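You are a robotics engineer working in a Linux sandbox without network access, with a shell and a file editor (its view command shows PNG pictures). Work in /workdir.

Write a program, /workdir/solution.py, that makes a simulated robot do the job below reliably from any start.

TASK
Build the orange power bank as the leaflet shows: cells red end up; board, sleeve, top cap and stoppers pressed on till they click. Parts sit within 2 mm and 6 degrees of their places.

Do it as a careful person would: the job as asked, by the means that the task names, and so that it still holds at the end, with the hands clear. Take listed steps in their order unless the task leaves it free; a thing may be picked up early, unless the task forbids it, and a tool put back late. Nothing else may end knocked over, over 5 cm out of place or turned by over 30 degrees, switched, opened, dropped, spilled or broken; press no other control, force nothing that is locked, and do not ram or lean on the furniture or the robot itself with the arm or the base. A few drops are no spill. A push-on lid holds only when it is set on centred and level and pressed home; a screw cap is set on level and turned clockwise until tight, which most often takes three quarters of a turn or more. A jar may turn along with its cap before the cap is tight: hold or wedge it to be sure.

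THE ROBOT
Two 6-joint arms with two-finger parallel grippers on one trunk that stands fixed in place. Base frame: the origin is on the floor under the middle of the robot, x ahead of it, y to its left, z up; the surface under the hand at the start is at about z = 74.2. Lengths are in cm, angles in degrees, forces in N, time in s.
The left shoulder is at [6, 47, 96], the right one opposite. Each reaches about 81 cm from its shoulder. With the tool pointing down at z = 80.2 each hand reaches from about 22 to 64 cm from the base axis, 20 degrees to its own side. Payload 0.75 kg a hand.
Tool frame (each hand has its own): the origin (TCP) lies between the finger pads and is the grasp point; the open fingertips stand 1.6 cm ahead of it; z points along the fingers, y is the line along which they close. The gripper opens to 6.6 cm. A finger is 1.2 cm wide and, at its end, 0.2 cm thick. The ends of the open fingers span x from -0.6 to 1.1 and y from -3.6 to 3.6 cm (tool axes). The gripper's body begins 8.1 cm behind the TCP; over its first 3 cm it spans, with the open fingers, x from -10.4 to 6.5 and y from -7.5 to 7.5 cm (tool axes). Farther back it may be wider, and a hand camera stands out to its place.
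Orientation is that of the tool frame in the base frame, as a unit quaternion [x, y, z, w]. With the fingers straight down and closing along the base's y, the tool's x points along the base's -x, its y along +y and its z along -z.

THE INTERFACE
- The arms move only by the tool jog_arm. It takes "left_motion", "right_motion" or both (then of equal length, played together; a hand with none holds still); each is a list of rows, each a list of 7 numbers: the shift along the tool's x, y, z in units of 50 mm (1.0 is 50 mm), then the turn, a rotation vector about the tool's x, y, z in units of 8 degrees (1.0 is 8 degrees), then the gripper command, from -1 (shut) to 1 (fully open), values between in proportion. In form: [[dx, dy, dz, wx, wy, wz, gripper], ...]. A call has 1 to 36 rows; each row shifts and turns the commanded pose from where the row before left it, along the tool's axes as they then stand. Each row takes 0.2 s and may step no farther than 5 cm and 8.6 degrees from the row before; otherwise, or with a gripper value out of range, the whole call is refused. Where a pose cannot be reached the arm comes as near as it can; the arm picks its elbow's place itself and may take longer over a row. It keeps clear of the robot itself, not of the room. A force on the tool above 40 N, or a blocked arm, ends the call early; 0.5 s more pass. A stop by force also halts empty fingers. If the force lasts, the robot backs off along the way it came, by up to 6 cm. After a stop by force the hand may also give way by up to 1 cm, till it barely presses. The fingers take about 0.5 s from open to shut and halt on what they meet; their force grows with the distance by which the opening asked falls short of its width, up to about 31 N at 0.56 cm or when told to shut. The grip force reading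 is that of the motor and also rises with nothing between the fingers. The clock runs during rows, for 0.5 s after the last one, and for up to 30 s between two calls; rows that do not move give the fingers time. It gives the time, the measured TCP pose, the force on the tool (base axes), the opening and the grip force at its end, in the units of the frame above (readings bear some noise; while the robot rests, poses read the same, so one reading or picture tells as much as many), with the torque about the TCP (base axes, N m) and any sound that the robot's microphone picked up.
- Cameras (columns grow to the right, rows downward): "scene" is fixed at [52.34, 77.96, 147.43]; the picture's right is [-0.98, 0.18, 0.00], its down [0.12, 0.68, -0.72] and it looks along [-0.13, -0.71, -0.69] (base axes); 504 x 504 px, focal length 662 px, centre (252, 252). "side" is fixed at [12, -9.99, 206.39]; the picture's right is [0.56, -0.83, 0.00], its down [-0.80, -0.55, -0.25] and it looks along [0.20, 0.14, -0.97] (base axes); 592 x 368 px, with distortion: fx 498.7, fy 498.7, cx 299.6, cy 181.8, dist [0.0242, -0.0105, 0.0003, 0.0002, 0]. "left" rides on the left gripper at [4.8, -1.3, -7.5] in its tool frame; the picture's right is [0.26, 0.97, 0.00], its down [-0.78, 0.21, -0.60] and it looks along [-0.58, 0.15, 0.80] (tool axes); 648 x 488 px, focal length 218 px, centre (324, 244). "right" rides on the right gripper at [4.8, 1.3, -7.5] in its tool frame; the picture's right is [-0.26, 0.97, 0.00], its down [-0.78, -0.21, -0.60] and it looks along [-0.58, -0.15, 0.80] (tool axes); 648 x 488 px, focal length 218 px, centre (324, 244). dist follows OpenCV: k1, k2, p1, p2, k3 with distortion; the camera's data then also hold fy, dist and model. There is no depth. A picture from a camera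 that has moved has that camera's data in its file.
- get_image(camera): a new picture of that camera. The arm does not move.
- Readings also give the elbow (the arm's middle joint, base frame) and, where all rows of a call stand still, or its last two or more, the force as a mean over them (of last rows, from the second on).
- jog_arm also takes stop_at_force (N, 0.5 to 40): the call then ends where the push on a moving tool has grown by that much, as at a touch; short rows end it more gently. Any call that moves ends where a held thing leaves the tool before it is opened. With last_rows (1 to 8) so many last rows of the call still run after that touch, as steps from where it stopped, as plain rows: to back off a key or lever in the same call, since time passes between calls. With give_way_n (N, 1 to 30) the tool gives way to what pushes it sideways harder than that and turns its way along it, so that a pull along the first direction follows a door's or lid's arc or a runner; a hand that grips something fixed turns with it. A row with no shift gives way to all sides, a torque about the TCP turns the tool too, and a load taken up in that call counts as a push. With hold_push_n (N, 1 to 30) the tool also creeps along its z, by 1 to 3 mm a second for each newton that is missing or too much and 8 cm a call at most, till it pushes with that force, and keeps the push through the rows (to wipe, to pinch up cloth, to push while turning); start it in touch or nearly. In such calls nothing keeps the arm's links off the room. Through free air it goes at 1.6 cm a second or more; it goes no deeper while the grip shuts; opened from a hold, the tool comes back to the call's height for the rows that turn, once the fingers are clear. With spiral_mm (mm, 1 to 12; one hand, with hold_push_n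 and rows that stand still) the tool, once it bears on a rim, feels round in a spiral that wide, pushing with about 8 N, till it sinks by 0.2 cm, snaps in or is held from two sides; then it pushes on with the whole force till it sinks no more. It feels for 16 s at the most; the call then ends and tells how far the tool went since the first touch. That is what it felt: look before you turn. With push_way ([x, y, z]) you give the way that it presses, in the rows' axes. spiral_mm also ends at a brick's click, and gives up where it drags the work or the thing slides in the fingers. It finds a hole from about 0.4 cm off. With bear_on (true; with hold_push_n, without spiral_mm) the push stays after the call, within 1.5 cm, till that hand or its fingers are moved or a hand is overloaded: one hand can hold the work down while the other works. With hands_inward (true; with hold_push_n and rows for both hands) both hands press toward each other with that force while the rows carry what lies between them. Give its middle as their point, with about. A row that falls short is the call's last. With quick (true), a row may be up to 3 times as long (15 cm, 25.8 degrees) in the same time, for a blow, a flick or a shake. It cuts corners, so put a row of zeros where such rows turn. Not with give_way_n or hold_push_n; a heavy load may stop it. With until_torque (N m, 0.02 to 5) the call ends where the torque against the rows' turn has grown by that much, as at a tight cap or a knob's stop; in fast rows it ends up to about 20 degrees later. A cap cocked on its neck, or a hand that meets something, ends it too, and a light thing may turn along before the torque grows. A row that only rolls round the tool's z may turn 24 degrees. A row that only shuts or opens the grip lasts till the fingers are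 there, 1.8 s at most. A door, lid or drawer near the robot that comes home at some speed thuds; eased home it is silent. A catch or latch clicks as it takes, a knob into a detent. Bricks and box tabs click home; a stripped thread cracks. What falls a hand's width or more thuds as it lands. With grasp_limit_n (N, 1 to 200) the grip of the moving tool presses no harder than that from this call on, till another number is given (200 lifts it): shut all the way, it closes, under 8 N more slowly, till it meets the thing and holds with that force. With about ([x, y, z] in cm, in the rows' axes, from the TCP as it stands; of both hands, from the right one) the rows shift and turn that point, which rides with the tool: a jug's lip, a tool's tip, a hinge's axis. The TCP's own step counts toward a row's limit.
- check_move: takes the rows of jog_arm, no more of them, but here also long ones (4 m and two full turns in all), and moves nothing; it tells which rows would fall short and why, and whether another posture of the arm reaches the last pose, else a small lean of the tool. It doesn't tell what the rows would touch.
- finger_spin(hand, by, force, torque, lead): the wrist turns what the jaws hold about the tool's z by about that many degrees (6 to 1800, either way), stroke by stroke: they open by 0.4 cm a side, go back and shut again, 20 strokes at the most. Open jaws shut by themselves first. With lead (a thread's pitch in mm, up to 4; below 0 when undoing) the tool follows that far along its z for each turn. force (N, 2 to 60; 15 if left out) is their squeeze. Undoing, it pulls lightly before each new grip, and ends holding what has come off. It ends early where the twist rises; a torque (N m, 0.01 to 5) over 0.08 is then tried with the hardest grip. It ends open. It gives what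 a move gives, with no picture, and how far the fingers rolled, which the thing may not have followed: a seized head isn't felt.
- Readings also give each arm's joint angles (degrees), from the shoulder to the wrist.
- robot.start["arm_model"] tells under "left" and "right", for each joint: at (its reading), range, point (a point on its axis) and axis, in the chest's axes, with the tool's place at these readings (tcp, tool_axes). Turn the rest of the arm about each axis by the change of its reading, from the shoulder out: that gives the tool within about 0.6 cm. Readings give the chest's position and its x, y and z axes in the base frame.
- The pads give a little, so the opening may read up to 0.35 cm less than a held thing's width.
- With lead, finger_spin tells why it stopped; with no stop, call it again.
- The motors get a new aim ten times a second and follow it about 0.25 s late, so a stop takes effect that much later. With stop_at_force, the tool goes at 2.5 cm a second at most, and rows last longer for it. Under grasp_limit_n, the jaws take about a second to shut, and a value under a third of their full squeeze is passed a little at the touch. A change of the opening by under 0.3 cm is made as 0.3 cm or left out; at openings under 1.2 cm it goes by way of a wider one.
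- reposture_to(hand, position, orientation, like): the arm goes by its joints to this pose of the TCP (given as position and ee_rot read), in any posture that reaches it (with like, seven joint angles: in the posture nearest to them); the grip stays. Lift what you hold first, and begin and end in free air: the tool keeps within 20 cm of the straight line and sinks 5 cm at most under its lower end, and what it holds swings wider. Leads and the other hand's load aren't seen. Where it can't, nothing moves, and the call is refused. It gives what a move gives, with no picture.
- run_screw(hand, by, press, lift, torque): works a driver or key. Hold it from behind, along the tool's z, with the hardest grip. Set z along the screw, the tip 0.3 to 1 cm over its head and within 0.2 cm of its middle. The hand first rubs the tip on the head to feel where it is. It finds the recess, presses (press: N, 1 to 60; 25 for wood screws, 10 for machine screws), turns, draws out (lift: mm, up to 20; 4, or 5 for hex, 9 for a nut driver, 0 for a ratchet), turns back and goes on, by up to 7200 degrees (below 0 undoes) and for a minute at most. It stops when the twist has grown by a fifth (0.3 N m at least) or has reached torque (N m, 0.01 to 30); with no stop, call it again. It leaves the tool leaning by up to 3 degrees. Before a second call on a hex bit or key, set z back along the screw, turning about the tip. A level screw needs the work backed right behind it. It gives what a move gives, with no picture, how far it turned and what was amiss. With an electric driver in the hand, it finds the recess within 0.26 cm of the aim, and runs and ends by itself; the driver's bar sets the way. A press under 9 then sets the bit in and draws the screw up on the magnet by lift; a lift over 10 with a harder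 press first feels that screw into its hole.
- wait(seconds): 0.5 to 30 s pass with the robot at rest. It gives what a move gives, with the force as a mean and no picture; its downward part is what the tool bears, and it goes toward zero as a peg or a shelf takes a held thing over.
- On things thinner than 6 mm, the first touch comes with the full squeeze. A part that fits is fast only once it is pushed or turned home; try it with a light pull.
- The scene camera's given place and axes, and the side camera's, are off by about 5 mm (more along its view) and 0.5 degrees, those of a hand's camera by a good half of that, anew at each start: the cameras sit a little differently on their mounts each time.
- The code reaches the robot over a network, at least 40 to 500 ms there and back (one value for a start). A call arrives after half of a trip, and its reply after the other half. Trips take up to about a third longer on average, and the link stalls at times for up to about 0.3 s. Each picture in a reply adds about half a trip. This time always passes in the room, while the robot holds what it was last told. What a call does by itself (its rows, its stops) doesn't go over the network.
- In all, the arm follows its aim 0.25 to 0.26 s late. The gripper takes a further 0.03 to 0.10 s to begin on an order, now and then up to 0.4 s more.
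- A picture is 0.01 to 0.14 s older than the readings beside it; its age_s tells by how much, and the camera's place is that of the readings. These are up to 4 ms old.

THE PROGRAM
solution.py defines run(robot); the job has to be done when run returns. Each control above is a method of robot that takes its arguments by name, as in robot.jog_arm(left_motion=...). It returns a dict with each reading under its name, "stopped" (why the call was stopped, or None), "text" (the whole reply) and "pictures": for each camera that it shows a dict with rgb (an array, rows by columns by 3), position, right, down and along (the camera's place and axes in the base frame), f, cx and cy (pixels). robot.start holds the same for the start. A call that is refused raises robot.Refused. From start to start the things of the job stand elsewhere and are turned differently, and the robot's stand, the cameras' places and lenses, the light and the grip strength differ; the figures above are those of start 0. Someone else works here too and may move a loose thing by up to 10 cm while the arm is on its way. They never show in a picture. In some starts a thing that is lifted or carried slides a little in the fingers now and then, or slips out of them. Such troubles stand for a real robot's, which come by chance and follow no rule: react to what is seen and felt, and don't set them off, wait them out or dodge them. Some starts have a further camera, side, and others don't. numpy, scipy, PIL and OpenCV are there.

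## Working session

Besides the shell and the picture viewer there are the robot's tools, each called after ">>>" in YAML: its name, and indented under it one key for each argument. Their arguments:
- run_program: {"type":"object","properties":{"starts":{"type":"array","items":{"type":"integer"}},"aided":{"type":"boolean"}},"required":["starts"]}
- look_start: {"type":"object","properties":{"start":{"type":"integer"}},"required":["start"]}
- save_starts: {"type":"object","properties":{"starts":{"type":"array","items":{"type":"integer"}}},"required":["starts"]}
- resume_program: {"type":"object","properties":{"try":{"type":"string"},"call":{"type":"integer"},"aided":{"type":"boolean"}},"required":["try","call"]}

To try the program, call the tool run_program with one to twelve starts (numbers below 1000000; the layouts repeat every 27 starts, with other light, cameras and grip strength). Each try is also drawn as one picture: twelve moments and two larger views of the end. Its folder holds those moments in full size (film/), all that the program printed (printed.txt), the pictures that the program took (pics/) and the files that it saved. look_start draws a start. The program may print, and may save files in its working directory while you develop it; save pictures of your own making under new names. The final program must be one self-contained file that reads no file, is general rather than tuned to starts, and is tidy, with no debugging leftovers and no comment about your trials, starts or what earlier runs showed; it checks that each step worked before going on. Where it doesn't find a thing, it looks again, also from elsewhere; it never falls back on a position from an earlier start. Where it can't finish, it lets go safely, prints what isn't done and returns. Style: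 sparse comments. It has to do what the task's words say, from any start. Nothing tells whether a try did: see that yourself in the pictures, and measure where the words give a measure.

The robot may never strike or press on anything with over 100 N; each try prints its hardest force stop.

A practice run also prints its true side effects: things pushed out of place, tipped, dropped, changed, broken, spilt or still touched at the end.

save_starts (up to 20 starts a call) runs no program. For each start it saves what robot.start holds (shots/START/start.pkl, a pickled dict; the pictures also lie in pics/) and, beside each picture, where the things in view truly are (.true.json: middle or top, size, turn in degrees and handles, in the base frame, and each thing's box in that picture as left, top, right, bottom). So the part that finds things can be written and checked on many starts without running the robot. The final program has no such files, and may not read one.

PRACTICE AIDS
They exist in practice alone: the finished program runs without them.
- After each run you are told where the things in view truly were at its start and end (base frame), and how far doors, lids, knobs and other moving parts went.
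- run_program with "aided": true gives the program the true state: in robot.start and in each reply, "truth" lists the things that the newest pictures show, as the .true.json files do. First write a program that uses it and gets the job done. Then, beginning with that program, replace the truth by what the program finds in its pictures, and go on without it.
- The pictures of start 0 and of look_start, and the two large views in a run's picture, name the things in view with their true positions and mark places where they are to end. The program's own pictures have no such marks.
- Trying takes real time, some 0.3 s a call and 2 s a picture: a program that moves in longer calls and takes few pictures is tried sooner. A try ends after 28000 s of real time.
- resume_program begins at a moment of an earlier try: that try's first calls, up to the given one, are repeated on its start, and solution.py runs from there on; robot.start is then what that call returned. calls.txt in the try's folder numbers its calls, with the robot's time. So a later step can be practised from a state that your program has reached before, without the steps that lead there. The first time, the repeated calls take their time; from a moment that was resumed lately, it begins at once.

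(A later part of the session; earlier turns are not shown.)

```bash
cd /workdir; cat src/h_hand.py src/i_table.py
```

```text
from g_plan import *  #DEV


# ---------------------------------------------------------------- handling

# Postures that show the whole mat, and that bend every joint enough to calibrate the arm.
SURVEY = np.array([
    [25, 14, 107, 18, 73, 4], [26, -2, 135, 32, 57, -7], [-4, -1, 133, 24, 48, -42], [37, 33, 78, -21, 84, -62],
    [34, 22, 100, -28, 77, -86], [27, 21, 102, -33, 47, -143], [53, 38, 68, -25, 64, -99], [49, 55, 40, -32, 85, -53],
    [56, 48, 53, 19, 89, 16], [45, 52, 46, 25, 76, 91], [43, 38, 69, -1, 41, 133], [47, 31, 82, 19, 45, 118],
    [27, 14, 112, 29, 41, 75], [3, 2, 119, 9, 38, 134]]) * DEG


class Hand(Arm):
    """An arm that looks, and that keeps itself and what it holds clear of the things on the table."""

    def __init__(self, robot, side, table):
        super().__init__(robot, side)
        self.table = table
        self.held = self.hold = self.grasp = self.view = None

    def look(self):
        self.view = View(self, self.robot.get_image(camera=self.side)["pictures"][self.side])
        if self.held:
            self.held.pose = self.pose @ self.hold
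        log_view(self, self.view)  #DBG
        return self.view

    def clouds(self):
        clouds = hand_clouds(max(self.grip, self.opening))
        if self.held:
            clouds.append((apply(self.hold, self.held.shape.surface), 0.0))
        return clouds

    def travel(self, goal, margin=1.2):
        """Goes to a pose; on long ways with more room, and with an empty hand above the cells' height."""
        ways = [(MAT_Z, margin)]
        if norm(gap(self.pose, goal)[:2]) > 7:
            ways.insert(0, (MAT_Z, 1.9) if self.held else (MAT_Z + 6.5, 1.2))
        for floor, room in ways:
            path = route(self, goal, self.clouds(), self.table.solids(self.held), floor, 2.5 if self.held else 4, room)
            if path is not None:
                if not self.follow(path, rest=1):
                    raise Failed("the arm was stopped on its way")
                return
        raise Failed("there is no clear way")

    def park(self):
        self.travel(shift(22, 35 * np.sign(self.shoulder[1]), 110) @ DOWN)

    def survey(self, lift):
        """Pictures of the whole table, with the shoulder lifted by that angle."""
        postures = SURVEY - lift * np.eye(6)[1]
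        self.grip = WIDE
        self.travel(self.true_pose(postures[0]))
        views = [self.look()]
        for q in postures[1:]:
            if not self.follow(self.sweep(self.q, q, 4), rest=1):
                raise Failed("the arm was stopped on its way")
            views.append(self.look())
        return views

    def look_round(self, place, distance, count):
        views = []
        for pose in viewpoints(self, place, distance, count, self.clouds(), self.table.solids(self.held)):
            self.travel(pose)
            views.append(self.look())
            if self.held:
                self.view.free = self.view.without(self.held.solids)
        return views

    def close_in(self, goal, point, way, tolerance=0.1):
        """Covers the last centimetre to a pose along a way, correcting as it goes."""
        place = apply(goal, point)[0]
        if not self.line(self.poised(goal, point, -way)):
            raise Failed("the hand met something")
        self.nudge(point, place - 0.5 * way)
        for _ in range(3):
            miss = self.nudge(point, place)
            if norm(miss) < tolerance:
                break
        return miss

    def sink(self, depth):
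        """Goes straight down, that far or till it is held up."""
        goal = raised(self.pose, -depth)
        for _ in range(3):
            before = pos(self.pose)[2]
            if self.line(goal, 0.45, learn=0, stop_at_force=14) or before - pos(self.pose)[2] < 0.3:
                break
            if pos(self.pose)[2] < pos(goal)[2] + 0.3 or self.held and not self.pinching():
                break

    def see(self, part):
        """Corrects a loose part's pose by a close picture."""
        view, others = self.look(), self.table.solids(part)
        upright_cell = part.shape is CELL and part.pose[2, 2] > 0.7
        spread = [0.6, 0.6, 0.04, 0.01, 0.01, 0.01 if upright_cell else 0.2]
        result = fit(part.shape, part.pose, [view], spread, others, 0.5)
        if result.support < 0.62:
            guesses = variants(part.shape, part.pose, [0] if upright_cell else span(20, 5))
            shifts = grid(span(1.4, 0.1), span(1.4, 0.1), [0])
            result = max(result, locate(part.shape, guesses, shifts, 0.1, [view], spread, others), key=merit)
        show(view, part.shape, result, others, "see", part.pose)  #DBG
        if result.support < 0.45 or result.count < 20:
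            raise Failed(f"the {part.shape.name} is not where it was")
        part.pose = result.pose

    def pinching(self):
        """Whether the fingers stand as far apart as the grasp is wide."""
        return -0.45 < self.opening - self.grasp.width < 0.25 + 4 * abs(self.grasp.skew)

    def see_held(self):
        """Finds how the part sits in the fingers. Tells whether it was seen there."""
        view, part = self.look(), self.held
        if not self.pinching():
            return False
        others, axes = self.table.solids(part), view.tool[:3, :3]
        spread = [0.25, 0.06, 0.15, 0.02, 0.1, 0.02]
        result = fit(part.shape, part.pose, [view], spread, others, 0.15, axes)
        if result.support < 0.68:
            pivot = apply(view.tool, TIP - [0, 0, 0.5])[0]
            guesses = [nudged(part.pose, pivot, np.r_[0, 0, 0, axes[:, 1] * lean * DEG]) for lean in span(28, 4)]
            shifts = grid(span(0.6, 0.1), span(0.1, 0.1), span(1.0, 0.1)) @ axes.T
            slipped = locate(part.shape, guesses, shifts, 0.1, [view], spread, others, axes)
            if merit(slipped) > merit(result) + 2:
                result = slipped
        show(view, part.shape, result, others, "held", part.pose)  #DBG
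        if result.support < 0.45:
            return False
        part.pose, self.hold = result.pose, inv(view.tool) @ result.pose
        return True

    def pick(self, part, grasp):
        self.grip = grasp.opening
        for _ in range(2):
            before = part.pose
            self.travel(part.pose @ grasp.pose @ shift(z=-BACK_OFF))
            self.see(part)
            if norm(gap(before @ grasp.pose, part.pose @ grasp.pose)[:3]) < 0.5:
                break
        goal = part.pose @ grasp.pose
        miss = self.close_in(goal, TIP, goal[:3, 2])
        seen = untwist(inv(self.pose) @ goal)
        self.set_grip(0)
        self.grasp = grasp
        note("  grip", miss, seen[3:] / DEG, self.opening, self.grip_force)  #DBG
        if not self.pinching():
            self.set_grip(grasp.opening)
            self.line(self.pose @ shift(z=-BACK_OFF))
            raise Failed(f"the fingers missed the {part.shape.name}")
        # The fingers centre the part and turn it square.
        self.held, self.hold = part, twist(seen * [1, 0, 1, 0, 1, 0]) @ inv(grasp.pose)
        if not self.line(raised(self.pose, 2.5)) or not (self.pinching() if grasp.skew else self.see_held()):
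            raise Failed(f"the {part.shape.name} did not come up with the hand")

    def release(self, gape):
        """Opens the fingers a little and backs away."""
        part, self.held = self.held, None
        part.pose = self.pose @ self.hold
        self.set_grip(max(self.opening, self.grasp.width) + gape)
        self.line(self.pose @ shift(z=-2.0))
        self.grip = WIDE if self.grasp.width > 0.5 else self.grip
        self.line(self.pose @ shift(z=1.5 - BACK_OFF))

    def put_down(self, goal):
        part = self.held
        self.travel(raised(goal, 2.0) @ inv(self.hold))
        if not self.grasp.skew:
            self.see_held()
        point = pos(self.hold @ shift(*part.shape.middle))
        self.close_in(raised(goal, 0.25) @ inv(self.hold), point, -UP, 0.25)
        self.nudge(point, self.place_of(point) - (pos(self.pose @ self.hold)[2] - pos(goal)[2] + 0.1) * UP, learn=0)
        self.release(1.8)
        part.pose = resting(part.shape, part.pose, MAT_Z)
        self.see(part)
from h_hand import *  #DEV


# ---------------------------------------------------------------- finding things

CORNER, SCALE, SIZE = np.array([14.0, -22.0]), 0.15, (400, 560)
MAT_SIZE = np.array([35.0, 50.0])


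def ramp(value, low, high):
    return np.clip((value - low) / (high - low), 0, 1)


def tint(view, grey, colour):
    """How much each pixel has of a colour, the mat's grey being known."""
    r, g, b = np.moveaxis(cv2.GaussianBlur(view.rgb.astype(np.float32), (0, 0), 0.7) / grey, -1, 0)
    light = (r + g + b) / 3
    r, g, b = (channel / (light + 0.1) for channel in (r, g, b))
    return {"green": lambda: ramp(g - np.maximum(r, b), 0.04, 0.14),
            "orange": lambda: ramp(r - b, 0.4, 0.65) * ramp(g - b, 0.1, 0.2),
            "blue": lambda: ramp(b - g, 0.08, 0.2) * ramp(g - r, 0.55, 0.35),
            "pink": lambda: ramp(r - g, 0.1, 0.2) * ramp(g - b, 0.22, 0.14),
            "dark": lambda: ramp(light, 0.85, 0.5) * ramp(np.abs(r - b), 0.35, 0.2)}[colour]()


def corneredness(view, solids):
    free = cv2.erode(view.without(solids), np.ones((3, 3)))[..., None]
    x, y = (slope * free for slope in view.slope(0.7))
    size = norm(x) + norm(y) + 0.06
    xx, xy, yy = (cv2.GaussianBlur(np.sum(a * b, -1) / size ** 2, (0, 0), 3.5) for a, b in ((x, x), (x, y), (y, y)))
    return np.sqrt(np.maximum(xx + yy - np.hypot(xx - yy, 2 * xy), 0))


def chart(views, images, z, solids=()):
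    """The mean of the images on a level plane, leaving out what the solids hide."""
    total = weights = 0
    xs, ys = (CORNER[k] + SCALE * np.arange(SIZE[k], dtype=np.float32) for k in (0, 1))
    for view, image in zip(views, images):
        flat, seen, _ = view.laid_on(shift(*CORNER, z), SCALE, SIZE, image, view.without(solids))
        x, y, height = pos(view.pose) - z * UP
        weight = seen * height ** 2 / (height ** 2 + (xs - x) ** 2 + (ys[:, None] - y) ** 2) ** 2 * 400
        weight = weight.reshape(weight.shape + (1,) * (flat.ndim - 2))
        total, weights = total + weight * flat, weights + weight
    return (total / (weights + 0.02)).astype(np.float32)


def peaks(score, count, apart):
    """Places and pixels of the chart's highest peaks."""
    size = int(apart / SCALE) * 2 + 1
    rows, columns = np.nonzero((score == cv2.dilate(score, np.ones((size, size)))) & (score > 0))
    order = np.argsort(-score[rows, columns])[:count]
    return [(CORNER + SCALE * np.array([j, i]), (i, j)) for i, j in zip(rows[order], columns[order])]


def edge_field(image, faint):
    """The way in which the edges run, as the cosine and sine of twice their angle; short where they are faint."""
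    x, y = (cv2.Sobel(image, -1, k, 1 - k).reshape(image.shape) for k in (1, 0))
    return np.sum([x * x - y * y, 2 * x * y], -1) / (np.sum(x * x + y * y, -1) + faint ** 2)


def footprints(layer, length, width, count):
    """Where a rectangle stands out in a chart, of a tint by its area, of colours by its outline: score, place, yaw."""
    side = span(np.hypot(length, width) / 2 + 1.5, SCALE)
    points = np.stack(np.broadcast_arrays(side, side[:, None], 0), -1)
    yaws = np.arange(0, 180, 6) * DEG if abs(length - width) > 0.1 else np.zeros(1)
    block = prism(length, width, -9, 9, 0.3 if len(yaws) > 1 else length / 2)
    distances = np.float32([block.moved(turn(2, yaw)).distance(points) for yaw in yaws])
    if layer.ndim == 2:
        areas = [(np.float32(d < 0), np.clip(0.75 - np.abs(d - 0.75), 0, 0.4)) for d in distances]
        scores = [cv2.filter2D(layer, -1, inside / inside.sum() - 0.7 * around / around.sum()) for inside, around in areas]
    else:
        lines = edge_field(layer, 80)
        rims = [edge_field(np.tanh(d / 0.15)[..., None], 2) for d in distances]
        scores = [sum(cv2.filter2D(line, -1, kernel) for line, kernel in zip(lines, rim)) / np.hypot(*rim).sum()
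                  for rim in rims]
    best, which = np.max(scores, 0), np.argmax(scores, 0)
    return [(best[at], place, yaws[which[at]]) for place, at in peaks(best, count, min(length, width) * 0.8)]


def nearest_views(views, place, count=5):
    seen = [view for view in views if view.shows(view.project(place[None]))[0]]
    return sorted(seen, key=lambda view: norm(pos(view.pose) - place))[:count]


def find_leaflet(views, mat):
    """The leaflet leans back beyond the mat; its print is sharp on the plane where it stands."""
    greys = [view.rgb.mean(2, dtype=np.float32) for view in views]
    prints = [np.tanh((cv2.GaussianBlur(g, (0, 0), 1.5) - cv2.GaussianBlur(g, (0, 0), 5)) / 10) for g in greys]

    def sharpness(foot):
        plane = foot @ shift(y=-18) @ turn(1, np.pi / 2) @ turn(2, np.pi / 2)
        flats = np.array([flat * seen for flat, seen, _ in
                          (view.laid_on(plane, 0.4, (90, 45), image) for view, image in zip(views, prints))])
        return np.sum(flats.sum(0) ** 2 - (flats ** 2).sum(0))

    beyond, yaw = grid(np.arange(1, 15, 0.7), span(9, 3) * DEG).T
    feet = placed(mat[0] + MAT_SIZE[0] / 2 + beyond, mat[1], MAT_Z, yaw) @ turn(1, LEAFLET_LEAN)
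    return prism(4, MAT_SIZE[1] + 4, 0, 28, at=(2, 0)).moved(max(feet, key=sharpness))


LEAFLET_LEAN = 20 * DEG
UPRIGHT, ON_FACE, ON_END, ON_HEAD = np.eye(4), turn(0, np.pi / 2), turn(1, np.pi / 2), turn(0, np.pi)
# How many there are of a shape, how they may lie, and at what share of their height they show best.
Kind = collections.namedtuple("Kind", "count lies plainest")
KIT = {SLEEVE: Kind(1, [ON_FACE, UPRIGHT, ON_END], 1.0), CELL: Kind(6, [UPRIGHT, ON_FACE], 0.55),
       CARRIER: Kind(1, [UPRIGHT], 1.0), CAP: Kind(1, [UPRIGHT], 1.0), FRAME: Kind(1, [UPRIGHT], 0.7),
       BOARD: Kind(1, [UPRIGHT], 0.3), STOPPER: Kind(2, [UPRIGHT, ON_END, ON_HEAD], 0.6)}
ROBOT = [prism(30, 140, 60, 76.5, at=(-0.5, 0))] + [prism(16, 16, 70, 104, 8, at=(6, y)) for y in (47, -47)]


def stopper_poses(place):
    return [lying(STOPPER, lie, place, yaw * DEG) for lie in KIT[STOPPER].lies
            for yaw in range(0, 360 if lie is ON_END else 180, 12)]


def top_end_up(pose, views):
    """The lying sleeve's pose with the right end as its top: the lettering is nearer to that end."""
    spots = grid(span(2.4, 0.1), [2.6 * np.sign(pose[2, 1])], 4.35 + span(2.2, 0.1))
    side = 0
    for view in views:
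        pixels = view.project(apply(pose, spots))
        if view.shows(pixels).mean() > 0.9:
            colour = lookup(view.rgb, pixels).astype(float)
            pale = colour[:, 2] / (colour[:, 0] + 1)
            side += ramp(pale - np.median(pale), 0.08, 0.25) * view.shows(pixels) @ (spots[:, 2] - 4.35)
    return pose if side >= 0 else pose @ shift(z=8.7) @ turn(1, np.pi)


class Table:
    """What is known of the parts and of the things round them."""

    def __init__(self):
        self.parts, self.foams, self.room = [], [], list(ROBOT)
        self.grey = self.mat = self.stack = None
        self.levelled = False
        self.ruled_out = []

    def solids(self, *but):
        return solids_of(self.parts, *but) + self.foams + self.room

    def of(self, shape):
        return [part for part in self.parts if part.shape is shape]

    def loose(self, shape):
        return [part for part in self.of(shape) if part.seat is None]

    def built(self):
        return [part for part in self.parts if part.seat is not None]

    def move_stack(self, pose):
        self.stack = placed(*pos(pose)[:2], MAT_Z, yaw_of(pose))
        for part in self.built():
            part.pose = self.stack @ part.seat

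    def find_room(self, views):
        """Finds the mat, the leaflet, and the place of the other job beside them."""
        colours = chart(views, [view.rgb.astype(np.float32) for view in views], MAT_Z)
        middle = colours[150:380, 110:240].reshape(-1, 3)
        self.grey = np.median(middle[np.ptp(middle, axis=1) < 0.2 * middle.mean(1)], 0)
        r, g, b = np.moveaxis(colours / self.grey, -1, 0)
        matlike = (np.abs(r - b) < 0.04) & (np.abs(r - g) < 0.04) & (np.abs(g - 1) < 0.3)
        self.mat = peaks(cv2.blur(matlike.astype(np.float32), tuple((MAT_SIZE / SCALE).astype(int))), 1, 5)[0][0]
        far, right = self.mat + MAT_SIZE * [0.5, -0.5]
        other_leaflet = prism(4, 45, 0, 28, at=(2, -25.5)).moved(shift(far + 1, right, MAT_Z) @ turn(1, LEAFLET_LEAN))
        other_job = prism(MAT_SIZE[0], 40, MAT_Z, MAT_Z + 2.2, at=(self.mat[0], right - 22.5))
        self.room = ROBOT + [find_leaflet(views, self.mat), other_leaflet, other_job]

    def find_foams(self, views):
        images = [tint(view, self.grey, "pink") for view in views]
        self.foams = []
        for height, least in ((1.85, 40), (0.8, 2)):
            pink = chart(views, images, MAT_Z + height, solids_of(self.parts) + self.foams) > 0.5
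            pink = cv2.morphologyEx(pink.astype(np.uint8), cv2.MORPH_OPEN, np.ones((5, 5)))
            for contour in cv2.findContours(pink, cv2.RETR_EXTERNAL, cv2.CHAIN_APPROX_SIMPLE)[0]:
                middle, size, yaw = cv2.minAreaRect(contour)
                place, size = CORNER + SCALE * np.array(middle), SCALE * (np.array(size) + 1)
                if size.prod() > least and (np.abs(place - self.mat) < MAT_SIZE / 2).all():
                    self.foams.append(prism(*size, 0, height).moved(placed(*place, MAT_Z, yaw * DEG)))

    def free_spots(self, part, shoulders):
        """Places on the mat to put a part, within easy reach of these shoulders, and what speaks against each."""
        places = self.mat + grid(span(15, 1.5), span(22.5, 1.5))
        points = np.c_[places, np.full(len(places), MAT_Z + 0.5)]
        room = np.min([solid.distance(points) for solid in self.solids(part)]
                      + [*(MAT_SIZE / 2 + 1.5 - np.abs(places - self.mat)).T], 0)
        room -= norm(part.shape.size if part.shape is SLEEVE or part.pose[2, 2] < 0.7 else part.shape.size[:2]) / 2
        costs = np.where(room > 1, 4 / np.abs(room), np.inf) + norm(places - pos(part.pose)[:2]) / 30
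        for shoulder in shoulders:
            costs += np.maximum(np.abs(norm(places - shoulder[:2]) - 41) - 7, 0) / 3
        if self.built():
            costs += np.maximum(15 - norm(places - pos(self.stack)[:2]), 0) / 2
        chosen = []
        for k in np.argsort(costs):
            if len(chosen) < 6 and np.isfinite(costs[k]) and all(norm(places[k] - places[j]) > 4 for j in chosen):
                chosen.append(k)
        return places[chosen], costs[chosen]

    def in_bounds(self, place):
        near_mat = (np.abs(place - self.mat) < MAT_SIZE / 2 + [9, 11]).all()
        return near_mat and min(solid.distance(np.r_[place, MAT_Z + 0.5]) for solid in self.room[:-1]) > 1

    def stopper_hints(self, views, count):
        solids = solids_of(self.parts) + self.foams
        layer = chart(views, [corneredness(view, solids) for view in views], MAT_Z + 0.7, solids)
        places = [place for place, _ in peaks(cv2.GaussianBlur(layer, (0, 0), 2), 120, 1.5)
                  if self.in_bounds(place) and all(norm(place - other) > 1.5 for other in self.ruled_out)]
        places.sort(key=lambda place: place[1] < self.mat[1] - MAT_SIZE[1] / 2 - 1)
        return [stopper_poses(place) for place in places[:count]]

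    def hints(self, shape, views, count, lies, floor=MAT_Z):
        """Places where a part of this shape may be, the likeliest first, each with poses to try there."""
        if shape is STOPPER:
            return self.stopper_hints(views, count)
        images = [tint(view, self.grey, shape.colour) if shape.colour else np.float32(view.rgb) for view in views]
        found = []
        for lie in lies:
            size = np.abs(lie[:3, :3]) @ shape.size
            layer = chart(views, images, floor + KIT[shape].plainest * size[2], solids_of(self.parts))
            for score, place, yaw in footprints(layer, *size[:2], count + 8):
                pose = lying(shape, lie, place, yaw, floor)
                if shape is CELL:
                    poses = [pose, pose @ shift(z=6.5) @ turn(1, np.pi)]
                else:
                    poses = variants(shape, pose, (-4, 0, 4), (0, -9, 9, -18, 18) if shape is BOARD else (0,))
                if score > 0.15 and self.in_bounds(place):
                    found.append((score, poses))
        return [poses for _, poses in sorted(found, key=lambda entry: -entry[0])[:count]]

    def examine(self, shape, poses, views, within=0.75):
        """The best match for a part near one of the poses."""
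        heights = (-0.1, 0.15, 0.45, 0.8) if self.levelled else span(1.2, 0.3)
        near = nearest_views(views, apply(poses[0], shape.middle)[0])
        shifts = grid(span(within, 0.15), span(within, 0.15), (-0.2, 0) if shape is STOPPER else heights)
        tilt = 0.1 if shape in (BOARD, STOPPER) else 0.04
        result = locate(shape, poses, shifts, 0.15, near, [0.3, 0.3, 0.15, tilt, tilt, 0.1], self.solids(),
                        tries=6 if shape is STOPPER else 3)
        note("     hint", shape.name, apply(result.pose, shape.middle)[0], result.pose[2, :3], "%.2f %d" % result[1:3])  #DBG
        if shape is SLEEVE and abs(result.pose[2, 1]) > 0.7:
            return result._replace(pose=top_end_up(result.pose, near))
        return result if result.count > 40 else result._replace(support=0)

    def find(self, shape, views):
        """Adds the missing parts of this shape, as far as the pictures show them."""
        kind, results = KIT[shape], []
        wanted = kind.count - len(self.of(shape))
        for poses in self.hints(shape, views, wanted + 6, kind.lies) if wanted else []:
            results.append(self.examine(shape, poses, views))
            if sum(result.support > (0.72 if shape is STOPPER else 0.6) for result in results) >= wanted:
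                break
        for result in sorted(results, key=lambda result: -result.support):
            part = Part(shape, result.pose)
            apart = all(solid.distance(pos(part.middle)) > 0.1 for solid in solids_of(self.parts))
            if apart and result.support > 0.45 and len(self.of(shape)) < kind.count:
                self.parts.append(part)

    def is_gone(self, shape, pose, views, *parts):
        near = nearest_views(views, apply(pose, shape.middle)[0])
        result = fit(shape, pose, near, [0.3, 0.3, 0.05, 0.01, 0.01, 0.05], self.solids(*parts), 0.3)
        note("     there?", shape.name, pos(pose), "%.2f %d" % result[1:3])  #DBG
        return result.count > 40 and result.support < 0.42

    def find_stack(self, views):
        built = self.built()
        top = max((part for part in built if part.shape in (CARRIER, FRAME, SLEEVE, CAP)), key=lambda p: p.seat[2, 3])
        self.parts = [part for part in self.parts if part not in built]
        results = [self.examine(merged(built), [pose @ turn(2, a) @ inv(top.seat) for pose in poses for a in (0, np.pi)], views)
                   for poses in self.hints(top.shape, views, 4, [UPRIGHT], MAT_Z + top.seat[2, 3])]
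        self.parts += built
        best = max(results, key=merit, default=None)
        if best and best.support > 0.45:
            self.move_stack(best.pose)

    def update(self, views, held=None):
        """Drops the parts that are no longer where they were, and looks for all that is missing."""
        built = self.built()
        self.parts = [part for part in self.parts if part is held or part in built
                      or not self.is_gone(part.shape, part.pose, views, part)]
        if built and self.is_gone(merged(built), self.stack, views, *built):
            self.find_stack(views)
        for shape in KIT:
            if shape is STOPPER and len(views) == len(SURVEY):
                self.find_foams(views)
            self.find(shape, views)

    def inspect(self, stopper, views):
        """Judges a stopper anew by close pictures: so small a thing is easily mistaken from afar."""
        place = pos(stopper.middle)[:2]
        self.parts.remove(stopper)
        result = self.examine(STOPPER, stopper_poses(place), views, 1.5)
        for view in views: show(view, STOPPER, result, self.solids(), "inspect%d" % id(view), stopper.pose)  #DBG
        if result.support > 0.55:
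            stopper.pose, stopper.checked = result.pose, True
            self.parts.append(stopper)
        else:
            self.ruled_out.append(place)
```

```bash
cd /workdir; cat src/j_task.py; cat dev/plan_test.py dev/harness.py
```

```text
from i_table import *  #DEV


# ---------------------------------------------------------------- the job

# Per step: the part, its seat on the carrier, how far above the seat it first has to fit,
# how far above it clears the stack, and whether it clicks.
Step = collections.namedtuple("Step", "name shape seat entry above clicks")
STEPS = ([Step("carrier", CARRIER, np.eye(4), 0, 0, False)]
         + [Step(f"cell {k + 1}", CELL, shift(*HOLES[hole], 0.48), 1.92, 1.92, False)
            for k, hole in enumerate((1, 0, 2, 4, 3, 5))]
         + [Step("contact frame", FRAME, shift(z=6.5), 0.5, 0.5, False),
            Step("board", BOARD, shift(z=7.5), 0.25, 0.25, True),
            Step("sleeve", SLEEVE, shift(z=0.5), 6.85, 8.7, True),
            Step("top cap", CAP, shift(z=8.7), 0.45, 0.45, True)]
         + [Step(f"stopper {k + 1}", STOPPER, shift(*port, 9.2), 0.5, 0.5, True) for k, port in enumerate(PORTS)])
# What each part is lined up with.
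GUIDES = {CELL: (CARRIER, CELL), FRAME: (CARRIER, CELL), BOARD: (FRAME,), SLEEVE: (FRAME, BOARD),
          CAP: (SLEEVE,), STOPPER: (CAP, SLEEVE)}
# How the fingertips push on each part: their opening, the height of the face, and their yaws.
PUSHES = {CELL: (0, 6.5, range(0, 360, 45)), FRAME: (2.2, 0.8, (0, 180)), BOARD: (2.2, 0.16, (0, 180)),
          SLEEVE: (5.9, 8.7, (35, 145, 215, 325)), CAP: (3.0, 1.0, (0, 180)), STOPPER: (0, 1.2, (90, 270))}


def seats_of(step):
    """The seat, turned in all the ways in which the part looks the same."""
    return step.seat @ turn(2, np.arange(0, 360, 15 if step.shape is CELL else 180) * DEG)


class Builder:
    def __init__(self, robot):
        self.table = Table()
        self.left, self.right = (Hand(robot, side, self.table) for side in ("left", "right"))
        self.hand = self.right
        self.first_views = []
        self.right_ready = False

    def use(self, hand):
        if hand is not self.hand:
            self.hand.park()
            self.hand = hand
        return hand

    def prepare(self):
        """Calibrates the left arm and finds the parts."""
        table, hand = self.table, self.use(self.left)
        for lift in (0, 4, 8):
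            views = hand.survey(lift * DEG)
            self.first_views += views
            try:
                calibrate(hand, self.first_views)
            except Failed:
                continue
            table.parts = []
            table.find_room(views)
            for shape in (SLEEVE, CELL, CARRIER, CAP):
                table.find(shape, views)
            if len(table.parts) >= 5:
                recalibrate(hand, self.first_views, table.parts)
                table.levelled = True
                return table.update(views)
        raise Failed("the parts were not found")

    def fetch(self, shape):
        """The loose parts of this shape. Where there are none, it looks for them again."""
        table = self.table
        for lift in (6, 9, 12, None):
            for _ in range(3 * (shape is STOPPER)):
                if table.loose(shape) and not any(part.checked for part in table.loose(shape)):
                    part = table.loose(shape)[0]
                    table.inspect(part, self.use(self.left).look_round(pos(part.middle), 4.0, 4))
            parts = [part for part in table.loose(shape) if part.checked or shape is not STOPPER]
            if parts:
                return parts
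            if lift:
                table.update(self.use(self.left).survey(lift * DEG))
        raise Failed(f"no {shape.name} is to be found")

    def plan_install(self, step, part, pose):
        return plan_move(self.left, Part(part.shape, pose), self.table.stack @ seats_of(step), self.table.solids(part),
                         True, {CELL: (0, 0.6, 1.25), STOPPER: (0, 0.15)}.get(step.shape, (0,)))

    def spots_for(self, hand, part):
        """Poses in which the hand may put the part down for the left one, and their costs."""
        places, costs = self.table.free_spots(part, [self.left.shoulder] + [hand.shoulder] * (hand is self.right))
        if not len(places):
            raise Failed("there is no room on the mat")
        index, yaw = grid(range(len(places)), range(0, 360, 15)).T
        lies = [lie @ turn(2, a) for lie in KIT[part.shape].lies for a in (0, np.pi)[:1 + (abs(lie[2, 2]) < 0.5)]]
        goals = [lying(part.shape, lie, places[index].T, yaw * DEG) for lie in lies]
        costs = [costs[index] + prospects(self.left, part.shape, poses, self.table.solids(part)) for poses in goals]
        return np.concatenate(goals), np.concatenate(costs)

    def plan_restage(self, part):
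        """The best way to bring a part into easy reach, or to stand it up: the hand, and its plan."""
        best = self.left, Plan(np.inf, None, None)
        for hand, extra in ((self.left, 0), (self.right, 4)):
            if best[1].cost > extra + 4:
                goals, costs = self.spots_for(hand, part)
                plan = plan_move(hand, part, goals, self.table.solids(part), False, goal_costs=costs + extra)
                if plan.cost < best[1].cost:
                    best = hand, plan._replace(goal=goals[plan.goal])
        return best

    def restage(self, part, hand, plan):
        note("== restage", part.shape.name, hand.side, "%.1f" % plan.cost, pos(part.pose), "->", pos(plan.goal), plan.goal[2, :3], "lean %.0f skew %.0f" % (np.arccos(-(part.pose @ plan.grasp.pose)[2, 2]) / DEG, plan.grasp.skew / DEG))  #DBG
        self.use(hand)
        if hand is self.right and not self.right_ready:
            calibrate(hand, hand.survey(6 * DEG), self.first_views)
            note("   right", hand.cal_info[:2], hand.errors / ERROR_SPREAD)  #DBG
            self.right_ready = True
        else:
            hand.pick(part, plan.grasp)
            hand.put_down(plan.goal)

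    def guides(self, step):
        return [part for part in self.table.built() if part.shape in GUIDES[step.shape]]

    def see_stack(self, parts, view):
        """Follows the stack where it has slid to, by some of its parts. Tells whether it was seen."""
        shape, pose, others = merged(parts), self.table.stack, self.table.solids(*parts)
        spread = [0.5, 0.5, 0.015, 0.001, 0.001, 0.1]
        result = fit(shape, pose, [view], spread, others, 0.45)
        if result.support < 0.55:
            shifts = grid(span(0.9, 0.1), span(0.9, 0.1), [0])
            result = max(result, locate(shape, variants(shape, pose, span(9, 3)), shifts, 0.1, [view], spread, others),
                         key=merit)
        show(view, shape, result, others, "stack", pose)  #DBG
        if result.support < 0.42 or result.count < 25:
            return False
        self.table.move_stack(result.pose)
        return True

    def lookout(self, step, over):
        """A pose near the one over the seat from which the stack is seen past the held part."""
        hand, shape = self.left, merged(self.guides(step))
        back = -unit(over[:3, 0] * [1, 1, 0])
        offsets = np.array([back * far + UP * high for far in (0, 2, 4, 6) for high in (0, 2.0)])
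        poses = shift(*offsets.T) @ over
        costs = strain(hand, poses) / 20 + norm(offsets) / 25
        costs[clearance(poses, hand.clouds(), self.table.solids(hand.held), MAT_Z) < 0.7] += 10
        others = self.table.solids(hand.held, *self.guides(step))
        for k in np.flatnonzero(np.isfinite(costs)):
            held = [solid.moved(poses[k] @ hand.hold) for solid in hand.held.shape.solids]
            points = edges_in_sight(shape, self.table.stack, hand.view.moved_to(poses[k]), others + held)[0]
            costs[k] -= np.log(len(points) + 10)
        return poses[costs.argmin()]

    def enter(self, step, seat):
        """Lines the held part up over its seat and starts it in. Tells whether it sank."""
        hand = self.left
        hand.travel(self.lookout(step, raised(self.table.stack @ seat, step.above + 1.3) @ inv(hand.hold)))
        if not hand.see_held():
            raise Failed(f"the {step.shape.name} is not seen in the fingers")
        if not self.see_stack(self.guides(step), hand.view):
            raise Failed("the stack is not where it was")
        goal, point = self.table.stack @ seat, pos(hand.hold)
        hand.travel(raised(goal, step.above + 1.5) @ inv(hand.hold), margin=0.5)
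        for _ in range(3):
            miss = hand.close_in(raised(goal, step.entry + 0.2) @ inv(hand.hold), point, -UP, 0.09)
            if norm(miss[:2]) < 0.12:
                break
        note("  above", miss)  #DBG
        depth = min(step.entry + 0.1, 0.5)
        miss = hand.nudge(point, pos(raised(goal, step.entry - depth)), learn=0)
        note("  enter", miss, hand.force)  #DBG
        return miss[2] < 0.5 * depth or step.entry < 0.3

    def lower(self, step, seat):
        """Takes the part down to its seat, or as far as the fingers have room."""
        hand = self.left
        depths = np.arange(0.15, pos(hand.pose @ hand.hold)[2] - pos(self.table.stack @ seat)[2] + 0.15, 0.15)
        if step.shape is CELL and len(depths):
            room = clearance(raised(hand.pose, -depths), hand_clouds(hand.opening + 0.5), self.table.solids(hand.held))
            depths = depths[np.minimum.accumulate(room) > 0.08]
        if len(depths):
            hand.sink(depths[-1])
        note("  lower", pos(inv(self.table.stack @ seat) @ hand.pose @ hand.hold), hand.force, hand.stopped)  #DBG

    def offset(self, step, part):
        """The seat that is turned most like the part, and the part's shift and turn from it."""
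        seats = seats_of(step)
        gaps = gap(self.table.stack @ seats, part.pose)
        k = norm(gaps[:, 3:]).argmin()
        return seats[k], gaps[k]

    def is_started(self, step, part):
        """Whether the part is in its seat, if not yet home."""
        off = self.offset(step, part)[1]
        return part.clicked or (norm(off[:2]) < 0.6 and -0.4 < off[2] < max(step.entry - 0.3, 0.36)
                                and norm(off[3:5]) < 10 * DEG and abs(off[5]) < 10 * DEG)

    def install(self, step, part, plan):
        hand, seat = self.use(self.left), seats_of(step)[plan.goal]
        note("==", step.name, "%.1f" % plan.cost, pos(part.pose), "lean %.0f" % (np.arccos(-plan.grasp.pose[2, 2]) / DEG), plan.grasp.width, plan.grasp.cost)  #DBG
        hand.pick(part, plan.grasp)
        clicks = hand.clicks
        for _ in range(5):
            if self.enter(step, seat):
                self.lower(step, seat)
                hand.see_held()
                note("  seen", self.offset(step, part)[1] / np.r_[1, 1, 1, DEG, DEG, DEG])  #DBG
                if hand.clicks > clicks or self.is_started(step, part):
                    break
            hand.line(raised(hand.pose, pos(self.table.stack @ seat)[2] + step.entry + 1 - pos(hand.pose @ hand.hold)[2]))
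        else:
            raise Failed(f"the {step.shape.name} does not go in")
        if step.clicks:
            part.clicked = hand.press(pos(hand.hold), lambda: hand.clicks > clicks, 28)
        hand.release(0.6 if step.shape is CELL else 1.2)
        self.see_placed(step, part)

    def see_placed(self, step, part):
        """Finds how the part sits in its seat, once the fingers are off it."""
        view, others = self.left.look(), self.table.solids(part)
        if step.shape is CELL:
            self.see_stack(self.guides(step), view)
        pose = self.table.stack @ self.offset(step, part)[0]
        side, tilt = (0.04, 0.01) if step.shape is CELL else (0.3, 0.002 if part.clicked else 0.04)
        heights = [0] if part.clicked else np.arange(0, step.entry + 0.3, 0.1)
        result = locate(step.shape, [pose], grid(span(2 * side, 0.1), span(2 * side, 0.1), heights), 0.1, [view],
                        [side, side, 0.02 if part.clicked else 0.3, tilt, tilt, 0.1], others)
        show(view, part.shape, result, others, "placed", pose)  #DBG
        if result.support < 0.45 and not part.clicked:
            raise Failed(f"the {step.shape.name} is not seen in its seat")
        part.pose = result.pose if result.support >= 0.45 else pose

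    def push(self, step, part, force):
        """Pushes the part home with the fingertips."""
        hand, (opening, face, yaws) = self.use(self.left), PUSHES[step.shape]
        poses = placed(*apply(part.pose, face * UP)[0], yaw_of(part.pose) + np.array(yaws) * DEG) @ DOWN @ shift(*-TIP)
        goal = poses[(strain(hand, poses) + norm(gap(hand.pose, poses)[:, 3:]) / 5).argmin()]
        home, clicks = pos(self.table.stack @ step.seat)[2] + face, hand.clicks
        hand.set_grip(opening)
        hand.travel(raised(goal, 2.2), margin=0.5)
        hand.close_in(raised(goal, 0.4), TIP, -UP)
        hand.sink(hand.place_of(TIP)[2] - home + 0.1)
        hand.press(TIP, lambda: hand.clicks > clicks, force)
        note("  pushed", hand.place_of(TIP)[2] - home, hand.force, hand.clicks - clicks)  #DBG
        part.clicked = step.clicks and hand.clicks > clicks
        hand.line(raised(hand.pose, 2))
        hand.grip = WIDE
        hand.line(raised(hand.pose, 1.5))
        self.see_placed(step, part)

    def finish(self, step, part):
        """Gets a part that is in its seat home."""
        for force in (28, 35) if step.clicks else (16, 28):
            if part.clicked or not step.clicks and self.offset(step, part)[1][2] < 0.15:
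                break
            self.push(step, part, force)
        seat, off = self.offset(step, part)
        if not part.clicked and (off[2] > (0.1 if step.clicks else 0.25) or not self.is_started(step, part)):
            return False
        part.seat = seat
        self.table.move_stack(self.table.stack if step.shape in (CELL, STOPPER) else part.pose @ inv(seat))
        return True

    def set_carrier(self):
        """The carrier stays where it is unless the left hand cannot work there with ease."""
        carrier = self.fetch(CARRIER)[0]
        if not 28 < norm((pos(carrier.pose) - self.left.shoulder)[:2]) < 53:
            hand, plan = self.plan_restage(carrier)
            if plan.grasp is not None:
                self.restage(carrier, hand, plan)
                return False
        carrier.seat = np.eye(4)
        self.table.move_stack(carrier.pose)
        return True

    def advance(self, step):
        """Takes the step one move further. Tells whether it is done."""
        if step.shape is CARRIER:
            return self.set_carrier()
        parts = self.fetch(step.shape)
        if any(self.is_started(step, part) and self.finish(step, part) for part in parts):
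            return True
        plans = [(self.plan_install(step, part, part.pose), part) for part in parts]
        for direct, part in sorted(plans, key=lambda entry: entry[0].cost):
            if direct.cost > 8:
                hand, plan = self.plan_restage(part)
                if plan.grasp is not None and (direct.grasp is None or
                                               plan.cost + self.plan_install(step, part, plan.goal).cost < direct.cost):
                    self.restage(part, hand, plan)
                    return False
            if direct.grasp is not None:
                self.install(step, part, direct)
                return False
        raise Failed(f"the {step.shape.name} cannot be reached")

    def recover(self, step):
        """Looks at what has happened round the hand, and puts down what it still holds."""
        hand, table = self.hand, self.table
        place = np.r_[hand.place_of(TIP)[:2], MAT_Z + 1]
        if hand.held and not hand.see_held() and (not hand.pinching() or hand.grasp.width < 0.5 and not hand.grasp.skew):
            hand.held = None
        hand.line(raised(hand.pose, 2.5))
        if not hand.held:
            hand.set_grip(WIDE)
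        for part in table.loose(STOPPER):
            part.checked = False
        table.update(hand.look_round(place, 13, 4), hand.held)
        if hand.held:
            self.put_away(hand)

    def put_away(self, hand):
        goals, costs = self.spots_for(hand, hand.held)
        poses = goals @ inv(hand.hold)
        costs += strain(hand, poses)
        costs[clearance(poses, hand_clouds(hand.opening + 1.8), self.table.solids(hand.held), MAT_Z - 0.5) < 0.1] += 100
        hand.put_down(goals[costs.argmin()])

    def do(self, step):
        trouble, troubled = "it did not go home", False
        for _ in range(14):
            try:
                if troubled:
                    self.recover(step)
                troubled = False
                if self.advance(step):
                    return
            except Failed as failure:
                trouble, troubled = failure, True
                note("!! ", step.name, failure)  #DBG
        raise Failed(trouble)

    def clear_away(self):
        for action in ([self.put_away] if self.hand.held else []) + [Hand.park]:
            try:
                action(self.hand)
            except Failed as failure:
                print(f"While clearing the hand: {failure}.")


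def run(robot):
    builder, done = Builder(robot), 0
    try:
        builder.prepare()
        for step in STEPS:
            builder.do(step)
            done += 1
            checkpoint(builder, done)  #DBG
        print("The power bank is built.")
    except Failed as failure:
        print(f"Stopped: {failure}. Not done: {', '.join(step.name for step in STEPS[done:])}.")
    builder.clear_away()
def checkpoint(builder, done): pass  #DBG
from sv import *
from t4 import truth_parts
from j_task import *
import j_task
j_task.note=lambda *a:0
start=pickle.load(open('/workdir/dev/sv_27.pkl','rb'))['start']
TR=pickle.load(open('/workdir/dev/truth.pkl','rb'))
def fix(p,k):
    if p.shape is STOPPER and p.pose[2,2]<.5: p.pose=lying(STOPPER,ON_END,pos(p.middle)[:2],yaw_of(p.pose)+np.pi/2+k*np.pi,pos(p.middle)[2]-.5)
for n in list(map(int,sys.argv[1:])):
  for flip in (0,1):
    B=Builder(FakeRobot(start));tb=B.table;tb.parts=truth_parts(n);t0=time.time()
    if flip:
        for p in tb.parts:
            if p.shape in(SLEEVE,CELL) and p.pose[2,2]<.5: p.pose=p.pose@shift(z=p.shape.size[2])@turn(1,np.pi)
    for p in tb.parts: fix(p,flip);p.checked=True
    m=np.array([pos(p.middle)[:2] for p in tb.parts]);tb.mat=np.array([np.clip((m[:,0].min()+m[:,0].max())/2,36,46),18.])
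    lf=[t for t in TR[n%27] if t['name']=='leaflet']
    tb.room=ROBOT+[prism(4,54,0,28,at=(2,0)).moved(shift(max(tb.mat[0]+21.5,m[:,0].max()+5),18,MAT_Z)@turn(1,LEAFLET_LEAN))]
    log=[]
    def restage(part,hand,plan):
        log.append('%s:%s%.0f/l%.0f/s%.0f%s'%(part.shape.name[:3],hand.side[0].upper(),plan.cost,np.arccos(-(part.pose@plan.grasp.pose)[2,2])/DEG,plan.grasp.skew/DEG,'' if plan.goal[2,2]>.7 else '~'));part.pose=plan.goal
    def install(step,part,plan):
        log.append('%s%.0f/%.0f'%(step.shape.name[:2],plan.cost,np.arccos(-plan.grasp.pose[2,2])/DEG));part.pose=tb.stack@seats_of(step)[plan.goal];part.clicked=step.clicks
    B.restage,B.install=restage,install
    try:
        for step in STEPS:
            for _ in range(6):
                if B.advance(step): break
            else: raise Failed('loop '+step.name)
    except Failed as e: log.append('FAILED '+str(e))
    print(n,flip,'%.0fs'%(time.time()-t0),' '.join(log),flush=True)
import os; os.environ['OPENBLAS_NUM_THREADS']='1'
import sys; sys.path[:0]=['/workdir/src','/workdir/dev','/workdir']
import pickle,time,numpy as np,cv2
cv2.setNumThreads(1)
np.set_printoptions(precision=2,suppress=True,linewidth=170)
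class Proxy:
    def __init__(s,robot,n=0): s.r=robot;s.n=n;s.start=robot.start;s.Refused=robot.Refused;s.truth=[];s.last=robot.start
    def __getattr__(s,name):
        if name.startswith('__') or name=='r': raise AttributeError(name)
        f=getattr(s.r,name)
        def g(**kw):
            s.n+=1;out=f(**kw);s.last=out;return out
        return g
    def __getstate__(s): return {'n':s.n}
```

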